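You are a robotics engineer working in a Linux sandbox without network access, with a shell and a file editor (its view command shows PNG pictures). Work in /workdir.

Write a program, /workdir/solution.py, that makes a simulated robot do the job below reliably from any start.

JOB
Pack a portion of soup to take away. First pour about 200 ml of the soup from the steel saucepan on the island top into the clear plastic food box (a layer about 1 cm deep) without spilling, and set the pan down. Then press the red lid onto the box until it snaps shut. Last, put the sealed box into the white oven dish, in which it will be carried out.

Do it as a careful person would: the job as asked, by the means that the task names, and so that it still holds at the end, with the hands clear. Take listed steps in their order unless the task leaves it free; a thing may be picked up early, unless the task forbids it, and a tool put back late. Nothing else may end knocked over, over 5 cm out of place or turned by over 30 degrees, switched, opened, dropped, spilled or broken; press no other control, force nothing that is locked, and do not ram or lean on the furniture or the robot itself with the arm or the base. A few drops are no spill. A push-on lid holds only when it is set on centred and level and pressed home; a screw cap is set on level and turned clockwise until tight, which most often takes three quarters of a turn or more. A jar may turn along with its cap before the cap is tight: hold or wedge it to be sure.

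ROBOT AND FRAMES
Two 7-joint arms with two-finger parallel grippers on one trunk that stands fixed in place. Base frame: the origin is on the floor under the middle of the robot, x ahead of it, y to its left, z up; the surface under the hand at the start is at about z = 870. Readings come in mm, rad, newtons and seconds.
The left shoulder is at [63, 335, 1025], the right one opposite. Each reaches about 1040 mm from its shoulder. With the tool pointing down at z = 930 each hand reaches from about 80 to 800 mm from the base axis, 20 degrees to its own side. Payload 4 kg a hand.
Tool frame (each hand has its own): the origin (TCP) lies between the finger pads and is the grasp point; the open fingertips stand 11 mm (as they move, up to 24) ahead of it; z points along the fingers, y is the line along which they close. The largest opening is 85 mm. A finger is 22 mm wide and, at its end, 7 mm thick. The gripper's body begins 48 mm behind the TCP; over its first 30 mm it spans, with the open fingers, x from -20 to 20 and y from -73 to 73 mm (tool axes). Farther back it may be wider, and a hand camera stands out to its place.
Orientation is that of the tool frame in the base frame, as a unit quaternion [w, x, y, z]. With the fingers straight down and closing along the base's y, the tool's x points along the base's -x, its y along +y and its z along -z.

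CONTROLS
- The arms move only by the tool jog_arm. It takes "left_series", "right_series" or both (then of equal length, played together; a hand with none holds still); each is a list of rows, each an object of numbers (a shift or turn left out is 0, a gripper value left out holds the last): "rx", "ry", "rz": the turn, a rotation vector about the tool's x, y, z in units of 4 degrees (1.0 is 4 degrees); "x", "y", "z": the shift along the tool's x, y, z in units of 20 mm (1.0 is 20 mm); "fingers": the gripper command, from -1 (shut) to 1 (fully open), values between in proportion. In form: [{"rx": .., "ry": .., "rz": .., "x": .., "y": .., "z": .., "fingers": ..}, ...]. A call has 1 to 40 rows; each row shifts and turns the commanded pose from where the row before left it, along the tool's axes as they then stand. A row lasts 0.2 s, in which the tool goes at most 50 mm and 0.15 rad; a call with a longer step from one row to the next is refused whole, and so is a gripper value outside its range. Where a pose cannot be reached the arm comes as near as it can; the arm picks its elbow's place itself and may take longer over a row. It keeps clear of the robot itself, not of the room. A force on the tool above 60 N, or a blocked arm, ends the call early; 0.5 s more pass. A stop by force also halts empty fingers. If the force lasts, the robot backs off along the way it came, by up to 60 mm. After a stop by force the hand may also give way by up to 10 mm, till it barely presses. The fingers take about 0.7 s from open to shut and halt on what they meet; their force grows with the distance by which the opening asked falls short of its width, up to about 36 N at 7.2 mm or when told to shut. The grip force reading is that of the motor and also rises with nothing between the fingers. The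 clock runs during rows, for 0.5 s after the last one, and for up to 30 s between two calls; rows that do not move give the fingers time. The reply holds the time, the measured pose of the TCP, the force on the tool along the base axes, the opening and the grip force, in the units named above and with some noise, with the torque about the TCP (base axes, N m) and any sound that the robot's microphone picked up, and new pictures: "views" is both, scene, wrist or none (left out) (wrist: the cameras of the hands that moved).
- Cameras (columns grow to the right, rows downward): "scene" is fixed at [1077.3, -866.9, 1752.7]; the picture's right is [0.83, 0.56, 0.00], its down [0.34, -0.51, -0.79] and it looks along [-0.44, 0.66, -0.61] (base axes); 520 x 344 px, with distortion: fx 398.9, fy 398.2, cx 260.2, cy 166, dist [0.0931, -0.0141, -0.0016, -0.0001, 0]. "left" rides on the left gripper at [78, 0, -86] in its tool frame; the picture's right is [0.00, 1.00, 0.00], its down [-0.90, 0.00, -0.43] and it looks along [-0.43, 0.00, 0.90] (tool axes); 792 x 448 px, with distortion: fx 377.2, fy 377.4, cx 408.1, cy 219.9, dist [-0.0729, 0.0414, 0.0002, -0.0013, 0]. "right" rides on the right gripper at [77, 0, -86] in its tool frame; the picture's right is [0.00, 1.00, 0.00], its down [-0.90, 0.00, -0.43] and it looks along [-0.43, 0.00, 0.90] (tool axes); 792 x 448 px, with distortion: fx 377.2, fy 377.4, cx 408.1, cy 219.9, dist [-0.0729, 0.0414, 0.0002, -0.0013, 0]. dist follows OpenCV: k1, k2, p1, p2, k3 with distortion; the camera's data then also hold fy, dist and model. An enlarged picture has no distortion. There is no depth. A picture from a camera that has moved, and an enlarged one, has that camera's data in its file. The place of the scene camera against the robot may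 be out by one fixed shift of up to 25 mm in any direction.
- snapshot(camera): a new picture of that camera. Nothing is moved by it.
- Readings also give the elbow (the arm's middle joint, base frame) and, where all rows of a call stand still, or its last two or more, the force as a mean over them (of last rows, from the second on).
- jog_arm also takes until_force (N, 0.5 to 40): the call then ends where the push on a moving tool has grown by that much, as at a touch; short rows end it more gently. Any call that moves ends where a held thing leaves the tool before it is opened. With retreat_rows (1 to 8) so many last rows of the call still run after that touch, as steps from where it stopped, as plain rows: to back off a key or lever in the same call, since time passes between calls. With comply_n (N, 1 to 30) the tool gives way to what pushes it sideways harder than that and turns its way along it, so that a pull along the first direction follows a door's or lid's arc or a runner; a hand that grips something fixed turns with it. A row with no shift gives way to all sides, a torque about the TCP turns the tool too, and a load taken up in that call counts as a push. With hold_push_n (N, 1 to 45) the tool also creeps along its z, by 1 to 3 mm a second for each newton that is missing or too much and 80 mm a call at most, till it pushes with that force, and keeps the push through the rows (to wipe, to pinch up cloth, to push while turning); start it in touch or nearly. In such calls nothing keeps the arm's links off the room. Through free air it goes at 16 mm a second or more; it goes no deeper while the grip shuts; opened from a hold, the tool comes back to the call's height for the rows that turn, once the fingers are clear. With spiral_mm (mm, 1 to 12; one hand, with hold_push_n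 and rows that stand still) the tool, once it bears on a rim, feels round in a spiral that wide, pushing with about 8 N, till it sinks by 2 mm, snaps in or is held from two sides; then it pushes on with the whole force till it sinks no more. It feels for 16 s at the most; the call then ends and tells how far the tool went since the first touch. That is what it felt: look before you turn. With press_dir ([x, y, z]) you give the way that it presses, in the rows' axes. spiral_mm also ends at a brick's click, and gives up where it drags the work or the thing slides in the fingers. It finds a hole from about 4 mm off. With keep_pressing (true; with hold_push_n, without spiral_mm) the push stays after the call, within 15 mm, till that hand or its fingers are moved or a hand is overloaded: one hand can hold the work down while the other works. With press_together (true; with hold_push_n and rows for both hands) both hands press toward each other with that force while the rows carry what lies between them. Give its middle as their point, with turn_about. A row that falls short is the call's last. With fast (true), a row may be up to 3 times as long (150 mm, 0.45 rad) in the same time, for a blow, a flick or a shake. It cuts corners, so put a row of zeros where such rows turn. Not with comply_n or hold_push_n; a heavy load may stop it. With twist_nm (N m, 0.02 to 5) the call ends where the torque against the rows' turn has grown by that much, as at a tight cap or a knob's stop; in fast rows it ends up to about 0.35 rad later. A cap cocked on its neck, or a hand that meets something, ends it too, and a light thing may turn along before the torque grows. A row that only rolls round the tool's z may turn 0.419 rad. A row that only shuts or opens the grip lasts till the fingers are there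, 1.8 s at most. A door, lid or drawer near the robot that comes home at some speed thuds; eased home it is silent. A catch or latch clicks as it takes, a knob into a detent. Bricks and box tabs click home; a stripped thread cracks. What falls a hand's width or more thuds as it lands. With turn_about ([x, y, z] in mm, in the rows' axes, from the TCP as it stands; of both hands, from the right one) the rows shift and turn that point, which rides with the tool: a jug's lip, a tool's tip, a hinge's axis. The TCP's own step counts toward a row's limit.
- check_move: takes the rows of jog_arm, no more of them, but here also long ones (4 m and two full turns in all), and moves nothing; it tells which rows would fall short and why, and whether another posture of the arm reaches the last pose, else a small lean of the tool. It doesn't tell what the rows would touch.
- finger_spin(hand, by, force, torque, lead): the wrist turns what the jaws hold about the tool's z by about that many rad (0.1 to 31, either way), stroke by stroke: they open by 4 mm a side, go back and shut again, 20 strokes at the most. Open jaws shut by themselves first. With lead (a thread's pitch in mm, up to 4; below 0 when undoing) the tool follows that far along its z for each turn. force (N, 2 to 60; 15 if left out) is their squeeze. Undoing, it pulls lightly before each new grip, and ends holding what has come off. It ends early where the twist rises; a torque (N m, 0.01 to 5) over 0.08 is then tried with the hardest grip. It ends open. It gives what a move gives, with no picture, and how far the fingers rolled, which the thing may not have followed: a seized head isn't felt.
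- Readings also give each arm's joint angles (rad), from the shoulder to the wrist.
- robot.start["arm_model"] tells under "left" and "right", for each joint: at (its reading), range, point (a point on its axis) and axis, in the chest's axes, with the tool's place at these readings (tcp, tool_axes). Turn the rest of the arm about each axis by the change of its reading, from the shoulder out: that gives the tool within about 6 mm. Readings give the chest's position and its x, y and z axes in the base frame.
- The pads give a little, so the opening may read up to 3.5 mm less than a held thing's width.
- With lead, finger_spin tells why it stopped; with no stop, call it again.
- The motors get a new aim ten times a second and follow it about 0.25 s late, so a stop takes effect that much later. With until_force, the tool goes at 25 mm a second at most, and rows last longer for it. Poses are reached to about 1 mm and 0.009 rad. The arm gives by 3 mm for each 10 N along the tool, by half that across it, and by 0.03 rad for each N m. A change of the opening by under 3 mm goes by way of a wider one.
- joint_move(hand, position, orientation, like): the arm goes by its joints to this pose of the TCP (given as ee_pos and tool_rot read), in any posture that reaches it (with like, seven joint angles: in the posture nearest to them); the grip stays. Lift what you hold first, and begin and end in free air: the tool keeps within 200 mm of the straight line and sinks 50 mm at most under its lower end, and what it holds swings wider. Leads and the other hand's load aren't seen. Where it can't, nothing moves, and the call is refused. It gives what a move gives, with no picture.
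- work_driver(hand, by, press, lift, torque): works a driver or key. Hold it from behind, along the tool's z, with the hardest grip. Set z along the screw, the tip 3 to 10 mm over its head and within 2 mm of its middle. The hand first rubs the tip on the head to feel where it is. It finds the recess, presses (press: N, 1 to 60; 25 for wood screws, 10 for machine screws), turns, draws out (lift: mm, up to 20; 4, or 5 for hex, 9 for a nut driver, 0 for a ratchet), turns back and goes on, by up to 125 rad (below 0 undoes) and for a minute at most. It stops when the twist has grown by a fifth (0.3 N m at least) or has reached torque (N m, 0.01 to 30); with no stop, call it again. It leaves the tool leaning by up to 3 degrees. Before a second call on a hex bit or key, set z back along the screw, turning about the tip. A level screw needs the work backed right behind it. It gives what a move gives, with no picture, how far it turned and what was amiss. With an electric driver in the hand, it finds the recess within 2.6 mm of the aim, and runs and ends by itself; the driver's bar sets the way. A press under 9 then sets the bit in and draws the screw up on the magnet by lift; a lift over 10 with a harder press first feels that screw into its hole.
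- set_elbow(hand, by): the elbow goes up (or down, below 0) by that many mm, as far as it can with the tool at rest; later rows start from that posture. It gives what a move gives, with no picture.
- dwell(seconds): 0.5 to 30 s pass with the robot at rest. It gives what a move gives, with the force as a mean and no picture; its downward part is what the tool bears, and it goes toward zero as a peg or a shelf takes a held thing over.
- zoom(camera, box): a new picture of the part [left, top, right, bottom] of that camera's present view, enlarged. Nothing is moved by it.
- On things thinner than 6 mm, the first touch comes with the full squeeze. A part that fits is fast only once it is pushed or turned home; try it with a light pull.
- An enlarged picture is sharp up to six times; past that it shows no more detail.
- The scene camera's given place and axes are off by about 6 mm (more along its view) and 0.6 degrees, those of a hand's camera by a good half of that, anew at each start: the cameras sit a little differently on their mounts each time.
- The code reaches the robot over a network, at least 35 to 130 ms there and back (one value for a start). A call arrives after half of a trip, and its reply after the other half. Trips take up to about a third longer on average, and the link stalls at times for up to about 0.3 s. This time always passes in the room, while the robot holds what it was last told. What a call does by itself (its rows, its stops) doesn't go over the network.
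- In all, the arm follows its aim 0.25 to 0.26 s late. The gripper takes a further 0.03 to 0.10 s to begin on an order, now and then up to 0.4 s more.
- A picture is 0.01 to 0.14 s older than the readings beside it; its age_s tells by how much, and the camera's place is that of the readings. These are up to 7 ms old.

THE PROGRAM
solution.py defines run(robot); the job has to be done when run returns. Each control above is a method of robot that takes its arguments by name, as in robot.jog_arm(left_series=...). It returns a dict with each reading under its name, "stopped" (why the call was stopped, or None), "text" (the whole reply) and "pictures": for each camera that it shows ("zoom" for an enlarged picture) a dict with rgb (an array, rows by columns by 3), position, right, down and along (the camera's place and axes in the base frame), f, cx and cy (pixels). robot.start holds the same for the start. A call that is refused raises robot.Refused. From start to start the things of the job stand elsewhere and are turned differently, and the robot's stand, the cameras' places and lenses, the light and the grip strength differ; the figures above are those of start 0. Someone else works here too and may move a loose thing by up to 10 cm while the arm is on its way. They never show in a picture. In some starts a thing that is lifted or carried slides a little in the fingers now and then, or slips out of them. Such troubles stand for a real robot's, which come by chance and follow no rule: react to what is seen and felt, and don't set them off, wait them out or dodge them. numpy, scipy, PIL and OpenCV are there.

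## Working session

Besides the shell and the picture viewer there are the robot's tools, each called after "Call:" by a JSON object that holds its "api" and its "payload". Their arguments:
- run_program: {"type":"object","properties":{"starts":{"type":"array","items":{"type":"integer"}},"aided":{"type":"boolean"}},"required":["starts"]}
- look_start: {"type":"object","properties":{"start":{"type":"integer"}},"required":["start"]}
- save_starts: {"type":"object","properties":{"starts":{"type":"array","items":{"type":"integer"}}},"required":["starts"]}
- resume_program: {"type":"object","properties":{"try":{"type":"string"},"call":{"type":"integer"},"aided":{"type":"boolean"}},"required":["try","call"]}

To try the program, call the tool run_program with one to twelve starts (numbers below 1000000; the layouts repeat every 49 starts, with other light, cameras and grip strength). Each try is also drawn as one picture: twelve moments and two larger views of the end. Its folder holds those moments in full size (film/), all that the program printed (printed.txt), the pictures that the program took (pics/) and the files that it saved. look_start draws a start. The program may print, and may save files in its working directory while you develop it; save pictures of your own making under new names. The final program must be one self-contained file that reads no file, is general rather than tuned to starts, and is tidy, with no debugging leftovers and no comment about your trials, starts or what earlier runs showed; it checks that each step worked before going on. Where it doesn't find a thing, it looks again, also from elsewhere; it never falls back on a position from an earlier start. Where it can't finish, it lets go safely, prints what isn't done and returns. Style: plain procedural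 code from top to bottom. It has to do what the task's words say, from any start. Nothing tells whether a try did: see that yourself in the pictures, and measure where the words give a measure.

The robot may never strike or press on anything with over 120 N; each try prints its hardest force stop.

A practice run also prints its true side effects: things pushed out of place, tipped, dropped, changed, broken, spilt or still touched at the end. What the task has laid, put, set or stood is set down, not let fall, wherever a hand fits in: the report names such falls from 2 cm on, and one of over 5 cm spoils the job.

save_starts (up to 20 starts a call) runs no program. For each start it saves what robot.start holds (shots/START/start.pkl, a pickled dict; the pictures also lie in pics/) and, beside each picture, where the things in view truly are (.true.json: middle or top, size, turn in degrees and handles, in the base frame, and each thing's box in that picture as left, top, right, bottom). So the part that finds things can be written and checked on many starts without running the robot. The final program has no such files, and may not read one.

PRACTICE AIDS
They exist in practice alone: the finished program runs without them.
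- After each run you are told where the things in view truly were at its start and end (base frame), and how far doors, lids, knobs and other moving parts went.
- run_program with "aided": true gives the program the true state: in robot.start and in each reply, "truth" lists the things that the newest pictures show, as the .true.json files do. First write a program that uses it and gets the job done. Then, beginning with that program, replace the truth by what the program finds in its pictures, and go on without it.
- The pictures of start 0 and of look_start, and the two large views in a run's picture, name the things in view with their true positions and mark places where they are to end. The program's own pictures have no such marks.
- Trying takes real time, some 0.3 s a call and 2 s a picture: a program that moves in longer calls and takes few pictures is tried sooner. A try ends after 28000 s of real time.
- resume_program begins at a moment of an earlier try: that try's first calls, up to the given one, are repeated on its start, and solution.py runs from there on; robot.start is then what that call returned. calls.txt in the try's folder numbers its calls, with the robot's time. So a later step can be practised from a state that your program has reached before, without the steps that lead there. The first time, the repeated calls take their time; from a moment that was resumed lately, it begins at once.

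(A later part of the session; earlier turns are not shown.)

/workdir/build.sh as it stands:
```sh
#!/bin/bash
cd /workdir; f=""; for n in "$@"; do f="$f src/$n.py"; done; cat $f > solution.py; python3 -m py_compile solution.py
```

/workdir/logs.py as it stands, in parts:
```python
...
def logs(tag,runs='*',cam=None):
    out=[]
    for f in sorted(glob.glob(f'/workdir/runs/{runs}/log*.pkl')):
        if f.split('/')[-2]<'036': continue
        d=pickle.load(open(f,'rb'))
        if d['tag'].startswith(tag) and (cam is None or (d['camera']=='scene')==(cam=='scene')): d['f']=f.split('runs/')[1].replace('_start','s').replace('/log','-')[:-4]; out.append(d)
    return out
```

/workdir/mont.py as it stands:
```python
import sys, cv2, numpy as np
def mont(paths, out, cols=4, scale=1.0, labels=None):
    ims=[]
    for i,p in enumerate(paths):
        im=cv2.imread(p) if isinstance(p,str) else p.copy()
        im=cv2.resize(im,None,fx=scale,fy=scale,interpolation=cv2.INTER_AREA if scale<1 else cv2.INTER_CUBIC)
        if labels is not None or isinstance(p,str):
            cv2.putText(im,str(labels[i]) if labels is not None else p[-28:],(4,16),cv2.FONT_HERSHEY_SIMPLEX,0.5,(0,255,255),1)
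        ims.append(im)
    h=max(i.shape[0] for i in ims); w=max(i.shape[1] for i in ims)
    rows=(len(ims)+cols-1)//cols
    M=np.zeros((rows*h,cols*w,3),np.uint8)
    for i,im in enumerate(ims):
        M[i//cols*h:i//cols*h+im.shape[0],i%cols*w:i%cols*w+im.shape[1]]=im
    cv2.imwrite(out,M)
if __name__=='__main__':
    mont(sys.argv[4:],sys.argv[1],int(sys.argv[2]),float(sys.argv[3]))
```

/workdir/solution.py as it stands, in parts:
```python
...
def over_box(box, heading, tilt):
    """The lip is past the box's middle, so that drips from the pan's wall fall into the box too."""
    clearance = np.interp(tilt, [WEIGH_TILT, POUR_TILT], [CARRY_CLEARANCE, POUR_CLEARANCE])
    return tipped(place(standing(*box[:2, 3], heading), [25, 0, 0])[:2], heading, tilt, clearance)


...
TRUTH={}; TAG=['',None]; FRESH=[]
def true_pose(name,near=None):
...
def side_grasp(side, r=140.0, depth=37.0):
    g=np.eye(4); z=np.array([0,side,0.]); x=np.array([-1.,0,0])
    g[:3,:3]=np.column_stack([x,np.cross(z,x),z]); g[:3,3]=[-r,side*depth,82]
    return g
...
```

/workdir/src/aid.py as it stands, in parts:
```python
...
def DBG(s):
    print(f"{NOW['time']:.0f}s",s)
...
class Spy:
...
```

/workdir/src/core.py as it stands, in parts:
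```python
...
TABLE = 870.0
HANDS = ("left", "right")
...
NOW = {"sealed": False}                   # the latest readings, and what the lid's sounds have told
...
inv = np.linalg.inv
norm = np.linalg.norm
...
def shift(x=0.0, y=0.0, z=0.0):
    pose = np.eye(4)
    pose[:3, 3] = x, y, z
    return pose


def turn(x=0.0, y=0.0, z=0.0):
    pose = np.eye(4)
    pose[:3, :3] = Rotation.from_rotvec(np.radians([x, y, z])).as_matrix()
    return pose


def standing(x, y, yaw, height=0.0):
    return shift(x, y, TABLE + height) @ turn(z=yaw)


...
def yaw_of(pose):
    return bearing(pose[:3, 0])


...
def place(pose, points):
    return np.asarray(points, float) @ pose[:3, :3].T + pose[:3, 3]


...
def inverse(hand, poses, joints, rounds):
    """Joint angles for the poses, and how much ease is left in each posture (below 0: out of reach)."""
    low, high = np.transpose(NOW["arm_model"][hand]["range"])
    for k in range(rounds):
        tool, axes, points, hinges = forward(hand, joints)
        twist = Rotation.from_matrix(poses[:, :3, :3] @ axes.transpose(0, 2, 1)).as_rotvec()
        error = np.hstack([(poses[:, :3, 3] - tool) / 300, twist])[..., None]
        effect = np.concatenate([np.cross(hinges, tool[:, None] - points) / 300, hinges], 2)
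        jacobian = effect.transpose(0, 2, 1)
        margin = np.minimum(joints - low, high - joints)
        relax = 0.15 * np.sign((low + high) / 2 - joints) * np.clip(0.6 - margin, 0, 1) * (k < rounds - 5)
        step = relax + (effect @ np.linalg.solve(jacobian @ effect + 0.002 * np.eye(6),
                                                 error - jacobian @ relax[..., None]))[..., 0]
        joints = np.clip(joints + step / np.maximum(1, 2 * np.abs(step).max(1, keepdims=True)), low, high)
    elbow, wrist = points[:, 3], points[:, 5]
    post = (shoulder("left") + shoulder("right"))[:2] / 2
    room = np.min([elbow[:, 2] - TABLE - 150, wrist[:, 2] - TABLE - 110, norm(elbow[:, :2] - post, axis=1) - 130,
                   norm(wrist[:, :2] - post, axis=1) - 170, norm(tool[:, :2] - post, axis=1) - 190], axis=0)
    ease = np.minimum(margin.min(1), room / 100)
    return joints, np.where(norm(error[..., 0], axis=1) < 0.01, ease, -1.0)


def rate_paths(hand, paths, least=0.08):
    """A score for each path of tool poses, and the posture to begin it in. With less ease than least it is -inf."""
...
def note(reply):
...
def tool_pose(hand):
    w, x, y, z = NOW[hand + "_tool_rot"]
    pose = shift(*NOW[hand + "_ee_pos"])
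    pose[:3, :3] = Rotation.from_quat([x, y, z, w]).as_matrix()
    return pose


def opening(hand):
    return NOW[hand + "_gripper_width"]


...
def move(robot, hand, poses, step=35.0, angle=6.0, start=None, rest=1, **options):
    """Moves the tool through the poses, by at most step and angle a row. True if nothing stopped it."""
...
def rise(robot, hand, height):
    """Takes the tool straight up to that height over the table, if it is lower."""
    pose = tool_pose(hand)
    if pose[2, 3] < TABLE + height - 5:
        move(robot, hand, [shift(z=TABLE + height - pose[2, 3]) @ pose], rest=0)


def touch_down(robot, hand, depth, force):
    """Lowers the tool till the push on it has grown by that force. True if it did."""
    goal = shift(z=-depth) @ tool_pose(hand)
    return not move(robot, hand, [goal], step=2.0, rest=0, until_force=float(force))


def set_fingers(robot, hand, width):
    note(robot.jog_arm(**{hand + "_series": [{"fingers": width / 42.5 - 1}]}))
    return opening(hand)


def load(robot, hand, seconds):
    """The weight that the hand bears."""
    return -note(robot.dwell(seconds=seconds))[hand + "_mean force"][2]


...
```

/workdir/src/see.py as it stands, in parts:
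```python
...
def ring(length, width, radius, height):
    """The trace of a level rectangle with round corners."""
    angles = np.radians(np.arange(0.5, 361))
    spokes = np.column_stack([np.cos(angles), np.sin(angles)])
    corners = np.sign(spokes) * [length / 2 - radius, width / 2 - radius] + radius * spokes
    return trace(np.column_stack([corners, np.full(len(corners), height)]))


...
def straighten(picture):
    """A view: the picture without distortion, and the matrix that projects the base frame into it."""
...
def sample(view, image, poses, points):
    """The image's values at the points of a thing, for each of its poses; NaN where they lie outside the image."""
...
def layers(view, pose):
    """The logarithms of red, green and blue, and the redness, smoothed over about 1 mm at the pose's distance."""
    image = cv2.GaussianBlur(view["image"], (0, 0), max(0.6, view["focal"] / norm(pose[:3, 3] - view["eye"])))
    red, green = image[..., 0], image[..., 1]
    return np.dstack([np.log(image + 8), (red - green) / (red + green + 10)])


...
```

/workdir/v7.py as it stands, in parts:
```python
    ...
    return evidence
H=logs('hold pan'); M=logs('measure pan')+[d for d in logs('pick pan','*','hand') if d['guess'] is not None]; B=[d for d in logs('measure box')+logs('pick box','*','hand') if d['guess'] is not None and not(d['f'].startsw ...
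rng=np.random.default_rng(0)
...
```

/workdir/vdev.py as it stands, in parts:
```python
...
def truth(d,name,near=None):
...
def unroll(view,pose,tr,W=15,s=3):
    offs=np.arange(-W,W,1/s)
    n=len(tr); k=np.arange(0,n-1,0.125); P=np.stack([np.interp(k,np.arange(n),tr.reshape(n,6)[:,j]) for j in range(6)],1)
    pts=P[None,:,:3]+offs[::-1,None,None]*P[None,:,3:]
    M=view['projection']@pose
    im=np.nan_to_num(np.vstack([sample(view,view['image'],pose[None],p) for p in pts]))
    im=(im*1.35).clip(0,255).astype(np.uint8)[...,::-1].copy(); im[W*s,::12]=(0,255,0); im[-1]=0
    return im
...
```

```bash
cd /workdir; export MALLOC_TRIM_THRESHOLD_=1000000000 MALLOC_MMAP_THRESHOLD_=1000000000 OMP_NUM_THREADS=1 OPENBLAS_NUM_THREADS=1
sed -i 's/wrist\[:, 2\] - TABLE - 110/wrist[:, 2] - TABLE - 55/' src/core.py; ./build.sh core see job aid x1
cat > reach1.py <<'E'
import sys,time,json,pickle
exec(open('solution.py').read())
def sg(side,r=140.,depth=37.,pitch=0):
    return shift(-r,0,82)@turn(x=-side*pitch)@shift(r,0,-82)@side_grasp(side,r,depth)
pitch=float(sys.argv[1])
for i in list(map(int,sys.argv[2:])):
    s=pickle.load(open(f'shots/{i}/start.pkl','rb')); note(s)
    for t in json.load(open(f'shots/{i}/pics/000_scene.true.json'))['things']: TRUTH[t['name']]=t
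    pan,box=true_pose('pan'),true_pose('box')
    print(i,'pan',pan[:2,3],round(yaw_of(pan)),'box',box[:2,3])
    H=np.arange(-180,180,15)
    for hand in HANDS:
        for side in (1,-1):
            g=sg(side,pitch=pitch)
            a=rate_paths(hand,[[shift(z=130)@p@shift(y=-side*90)@g,p@shift(y=-side*90)@g,p@g] for p in [standing(*pan[:2,3],h) for h in H]])[0]
            b=rate_paths(hand,[[over_box(box,h,t)@g for t in (12,35,52)] for h in H])[0]
            print('  ',hand[0],'%2d'%side,'grasp',''.join('#' if x>0 else '.' for x in a),' pour',''.join('#' if x>0 else '.' for x in b))
E
python3 reach1.py 0 2 0 21 12 16 4 & python3 reach1.py 20 2 0 21 12 16 4 > /tmp/r20.txt; wait; cat /tmp/r20.txt
```

```text
2 pan [ 479.9 -566.9] -2 box [ 353. -113.]
   l  1 grasp ..###...................  pour ####..................##
   l -1 grasp ...........###..........  pour .......#................
   r  1 grasp ####.....###...........#  pour ..............###.......
   r -1 grasp .........####....#####..  pour #####.................##
0 pan [ 537.7 -386.3] 46 box [522. -12.]
   l  1 grasp .#####..................  pour ######..................
   l -1 grasp ..........#####.........  pour ........#####.#..#.#....
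   r  1 grasp #####.....##............  pour ....###.....#####.......
   r -1 grasp ...........###.....#####  pour #..................#####
21 pan [ 644.6 -616.6] 26 box [ 741. -214.]
   l  1 grasp ........................  pour ...######...............
   l -1 grasp ........................  pour ...........######.......
   r  1 grasp .##########.............  pour ....##########..........
   r -1 grasp ..........###########...  pour .............#########..
12 pan [ 520.  -295.5] 71 box [498.  86.]
   l  1 grasp #####...................  pour #####..................#
   l -1 grasp .........#####..........  pour .........###.......###..
   r  1 grasp .####......##...........  pour .....###...######.......
   r -1 grasp #............#......####  pour #..................#####
16 pan [686.8 259.8] 24 box [346. 353.]
   l  1 grasp ..#####.#####...........  pour ######...............###
   l -1 grasp ...........#####.#####..  pour #####................###
   r  1 grasp ........#######.........  pour .........##...###.......
   r -1 grasp ................#######.  pour #....................###
4 pan [ 617.8 -319.8] -86 box [ 351. -111.]
   l  1 grasp .######.................  pour ####..................##
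   l -1 grasp ..........######........  pour .......#................
   r  1 grasp ..####....####..........  pour ..............###.......
   r -1 grasp ............####...#####  pour #####.................##
2 pan [ 479.9 -566.9] -2 box [ 353. -113.]
   l  1 grasp ...##...................  pour ####..................##
   l -1 grasp ...........###..........  pour ........................
   r  1 grasp ####.....###...........#  pour ..##..........###.......
   r -1 grasp .........####....######.  pour #####.................##
0 pan [ 537.7 -386.3] 46 box [522. -12.]
   l  1 grasp .#####..................  pour ########................
   l -1 grasp ..........#####.........  pour .........######..#.#....
   r  1 grasp #####.....###...........  pour ....####..######........
   r -1 grasp ...........###.....#####  pour #................#######
21 pan [ 644.6 -616.6] 26 box [ 741. -214.]
   l  1 grasp ........................  pour ...####.................
   l -1 grasp ........................  pour ............#####.......
   r  1 grasp .##########.............  pour ....#########...........
   r -1 grasp ..........###########...  pour ..............########..
12 pan [ 520.  -295.5] 71 box [498.  86.]
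   l  1 grasp #####.#.................  pour ######.................#
   l -1 grasp .........#####..........  pour .........####..#..####..
   r  1 grasp .####......###..........  pour .....##....#####........
   r -1 grasp #...........##......####  pour #..................#####
16 pan [686.8 259.8] 24 box [346. 353.]
   l  1 grasp ..#####.#####...........  pour #####................###
   l -1 grasp ...........#####.#####..  pour #####......###.......###
   r  1 grasp .........######.........  pour .............###........
   r -1 grasp .................######.  pour #.....................##
4 pan [ 617.8 -319.8] -86 box [ 351. -111.]
   l  1 grasp ..######................  pour ####..................##
   l -1 grasp ..........######........  pour ........................
   r  1 grasp ..####....####..........  pour ..##..........###.......
   r -1 grasp ...........#####...#####  pour ######................##
```

Call:
{"api": "run_program", "payload": {"starts": [2], "aided": true}}

```text
start 2: the program ran to its end; ended at 45 s after 25 calls; force stops 0; side effects: spilled 30 ml or g; food box is still touched; something was spilt; picture: runs/042_start2/film.png
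truly, at the start (base frame, mm): saucepan middle [397.0, -564.0, 919.0], turned 178.0 degrees; food box middle [353.0, -113.0, 900.0], turned -174.0 degrees; oven dish middle [750.0, 97.0, 900.0], turned -11.0 degrees; lid middle [340.0, 270.0, 883.0], turned 180.0 degrees
truly, at the end (base frame, mm): saucepan middle [399.0, -563.0, 919.0], turned -178.0 degrees; food box middle [344.0, -95.0, 901.0], turned -170.0 degrees; oven dish middle [750.0, 97.0, 900.0], turned -11.0 degrees
(array([-inf,  1.2]), array([[-1.4,  1.2, -0.9,  0.9, -0.5,  2. , -2.8],
       [ 0.5,  0.6,  0.1,  2.3,  1.1,  1.6,  1.9]]))
16s beside: w 50.4 g 0.0 F [0.8, 0.1, -0.5] T [0.01, -0.01, -0.03] tcp [-140.2   46.6   92.2] rot [-0.2  0.2  0.7] pan z 870 tilt 0 stop stopped in row 5 (right hand):
21s in: w 50.4 g 0.0 F [0.9, 1.1, 1.0] T [0.04, 0.01, -0.03] tcp [-141.1  -35.4   82.4] rot [0.2 0.9 0.1] pan z 870 tilt 0 stop stopped in row 12 (right hand)
24s shut: w 8.5 g 15.6 F [0.0, 0.4, -0.5] T [0.04, -0.03, 0.06] tcp [-140.6  -36.5   81.9] rot [ 0.   1.3 -0.2] pan z 870 tilt 0 stop None
30s lifted: w 16.4 g 12.9 F [-1.6, -0.6, -6.6] T [-0.35, 0.71, -0.1] tcp [-142.9  -35.2   82.1] rot [-0.4  2.2 11.9] pan z 887 tilt 12 stop None
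34s tilt20: w 24.8 g 8.5 F [-2.0, -1.1, -7.3] T [-0.48, 0.62, -0.09] tcp [-147.3  -35.4   80.5] rot [-3.6  6.8 19.8] pan z 921 tilt 40 stop None
36s level: w 13.2 g 13.7 F [-0.1, -0.5, -7.4] T [-0.32, 0.58, 0.0] tcp [-146.1  -33.5   83. ] rot [-0.4  6.1  7.7] pan z 882 tilt 9 stop None
41s down: w 8.8 g 16.1 F [-0.5, -0.1, -3.9] T [-0.04, 0.01, 0.01] tcp [-144.1  -34.2   82.7] rot [-0.6  4.7  0.4] pan z 870 tilt 0 stop stopped in row 21 (right hand)
45s out: w 49.9 g 0.1 F [0.3, 0.2, 0.0] T [-0.01, -0.02, -0.02] tcp [-139.    54.1   83.1] rot [-0.5  3.9  0. ] pan z 870 tilt 0 stop None
```

```bash
cd /workdir; ls runs/042_start2/pics
```

```text
000_left.json
000_left.png
000_right.json
000_right.png
000_scene.json
000_scene.png
007_right.json
007_right.png
011_right.json
011_right.png
014_right.json
014_right.png
018_zoom.json
018_zoom.png
022_zoom.json
022_zoom.png
023_right.json
023_right.png
025_zoom.json
025_zoom.png
028_zoom.json
028_zoom.png
031_zoom.json
031_zoom.png
```

```bash
cd /workdir; cd runs/042_start2/pics; python3 ../../../mont.py /workdir/view/m.png 2 0.9 007_right.png 011_right.png 014_right.png 023_right.png
```

```text
(no output)
```

View /workdir/view/m.png

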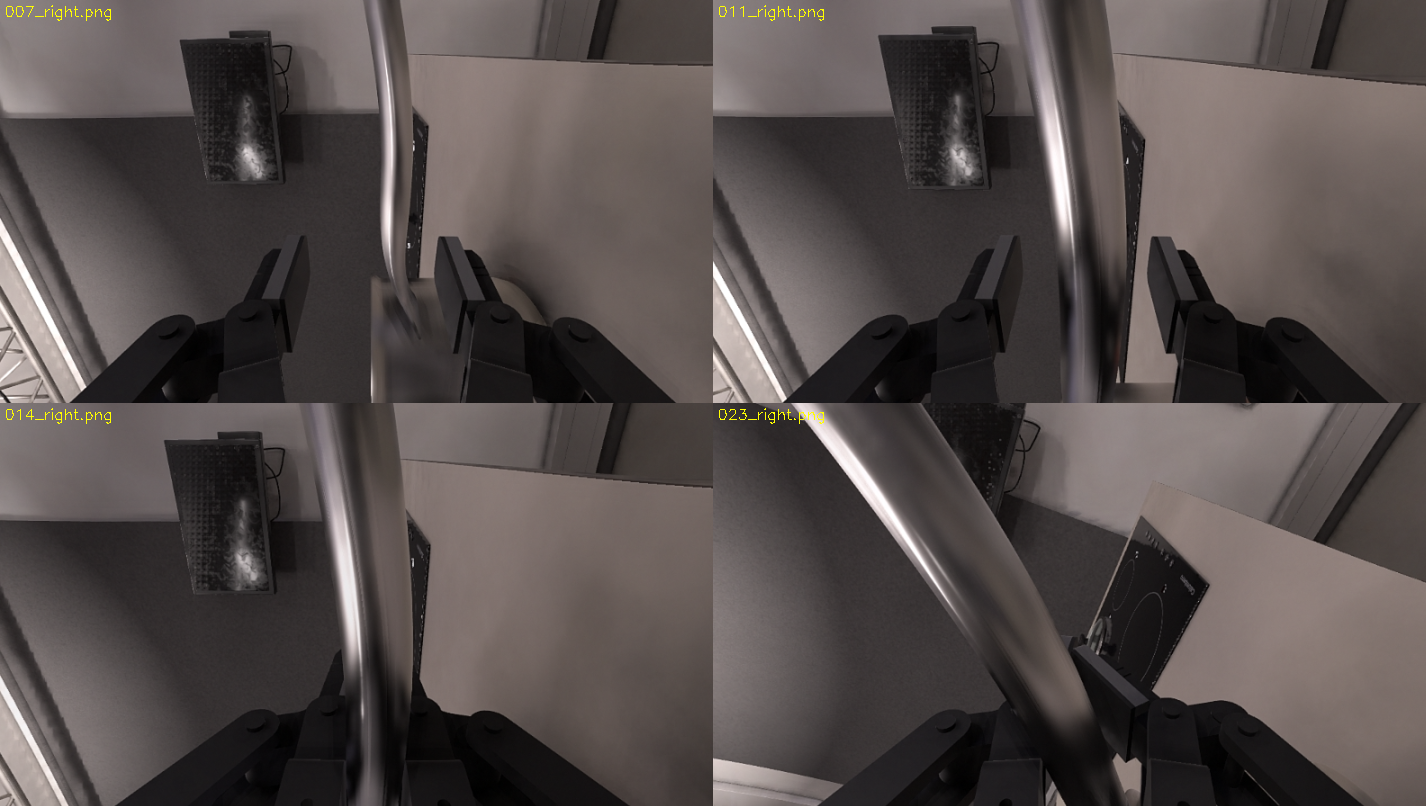

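```bash
cd /workdir; cp src/core_v3.py src/core.py; cat > src/x2.py <<'E'

def report(robot,hand,s):
    r=robot.snapshot(camera=hand)
    t=true_pose('pan'); g=inv(t)@tool_pose(hand)
    DBG(f"{s}: w {opening(hand)} g {NOW[hand+'_finger_force']} F {NOW[hand+'_contact_force']} T {norm(NOW[hand+'_torque']):.2f} tcp {g[:3,3]} pitch {np.degrees(np.arctan2(-g[2,2],g[0,2])):.1f} pan z {t[2,3]:.0f} tilt {TRUTH['saucepan']['tilt']} stop {str(NOW['stopped'])[:60]}")
    return t
def run(robot):
    robot=Spy(robot); note(robot.start); hand='left'
    print(robot.start['text'][:600])
    t=report(robot,hand,'start')
    for k in range(3):
        load(robot,hand,1); t=report(robot,hand,'dwell')
    if opening(hand)<8: return
    hold=inv(tool_pose(hand))@t
    edge=place(t,[80,0,0])
    move(robot,hand,[shift(z=TABLE+15-edge[2])@tool_pose(hand)],step=8); report(robot,hand,'low')
    touch_down(robot,hand,30,3); t=report(robot,hand,'touch')
    tilt=TRUTH['saucepan']['tilt']
    move(robot,hand,[t@shift(80)@turn(y=-tilt+2)@shift(-80)@inv(t)@tool_pose(hand)],step=8,angle=2); report(robot,hand,'level')
    touch_down(robot,hand,30,4); report(robot,hand,'down')
    set_fingers(robot,hand,60); rise(robot,hand,220); report(robot,hand,'up')
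E
./build.sh core see job aid x2
```

```text
(no output)
```

Call:
{"api": "resume_program", "payload": {"try": "040_start12", "call": 97, "aided": true}}

```text
start 12: the program ran to its end; ended at 225 s after 18 calls; force stops 0; side effects: none; picture: runs/043_start12/film.png
truly, at the start (base frame, mm): saucepan middle [493.0, -374.0, 919.0], turned -109.0 degrees; food box middle [498.0, 86.0, 900.0], turned 102.0 degrees; oven dish middle [866.0, -76.0, 900.0], turned -154.0 degrees; lid middle [390.0, 320.0, 883.0], turned 180.0 degrees
truly, at the end (base frame, mm): saucepan middle [437.0, -217.0, 919.0], turned 138.0 degrees; food box middle [498.0, 86.0, 900.0], turned 102.0 degrees; oven dish middle [866.0, -76.0, 900.0], turned -154.0 degrees; wooden spoon middle [940.0, -303.0, 878.0], turned 180.0 degrees
time: 205.8
left_ee_pos: [435.4, -216.4, 1092.4]
left_tool_rot: [0.109, 0.885, -0.347, 0.292]
left_contact_force: [0.1, -0.4, -9.2]
left_mean force: [-0.01, -0.11, -9.73]
left_torque: [0.63, 0.7, -0.03]
left_gripper_width: 20.5
left_finger_force: 20.7
left_joint angles: [0.799, 0.475, -0.419, 1.323, 0.569, 0.841, -0.642]
left_elbow: [200.6, 200.6, 1397.8]
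right_ee_pos: [599.3, -175.0, 1139.2]
right_tool_rot: [-0.441, 0.477, 0.698, 0.3]
right_contact_force: [-0.3, 0.2, 0.3]
right_mean force: [-0.1, -0.03, -0.28]
right_torque: [0.01, 0.02, 0.0]
right_gripper_width: 84.9
right_finger_force: 0.1
r
206s start: w 20.5 g 20.7 F [0.1, -0.4, -9.2] T 0.94 tcp [-120.9   -0.1   86.4] pitch 36.5 pan z 974 tilt 17 stop None
208s dwell: w 20.5 g 20.1 F [0.8, 0.5, -9.3] T 0.93 tcp [-121.    -0.    86.7] pitch 36.5 pan z 974 tilt 17 stop None
209s dwell: w 20.5 g 20.5 F [-0.6, -1.0, -10.7] T 0.91 tcp [-121.    -0.    86.7] pitch 36.5 pan z 974 tilt 17 stop None
211s dwell: w 20.5 g 21.2 F [0.5, -0.2, -10.0] T 0.92 tcp [-121.    -0.    86.7] pitch 36.5 pan z 974 tilt 17 stop None
213s low: w 20.5 g 20.7 F [-1.1, -0.5, -10.9] T 0.89 tcp [-121.1   -0.1   89.1] pitch 35.1 pan z 905 tilt 18 stop None
216s touch: w 20.5 g 21.0 F [1.3, -0.4, -6.8] T 0.77 tcp [-121.3   -0.6   88.8] pitch 34.6 pan z 894 tilt 18 stop stopped in row 9 (left hand): the force on the tool changed 
219s level: w 20.5 g 21.3 F [-1.0, -0.1, -5.0] T 0.12 tcp [-121.    -0.2   91.7] pitch 34.9 pan z 872 tilt 2 stop None
221s down: w 20.5 g 21.3 F [0.9, -0.6, -5.0] T 0.09 tcp [-121.2   -0.2   92. ] pitch 36.0 pan z 870 tilt 0 stop stopped in row 5 (left hand): the force on the tool changed 
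225s up: w 60.2 g 0.1 F [-0.1, -0.6, -0.1] T 0.01 tcp [-115.7   -1.   214.6] pitch 37.7 pan z 870 tilt 0 stop None
```

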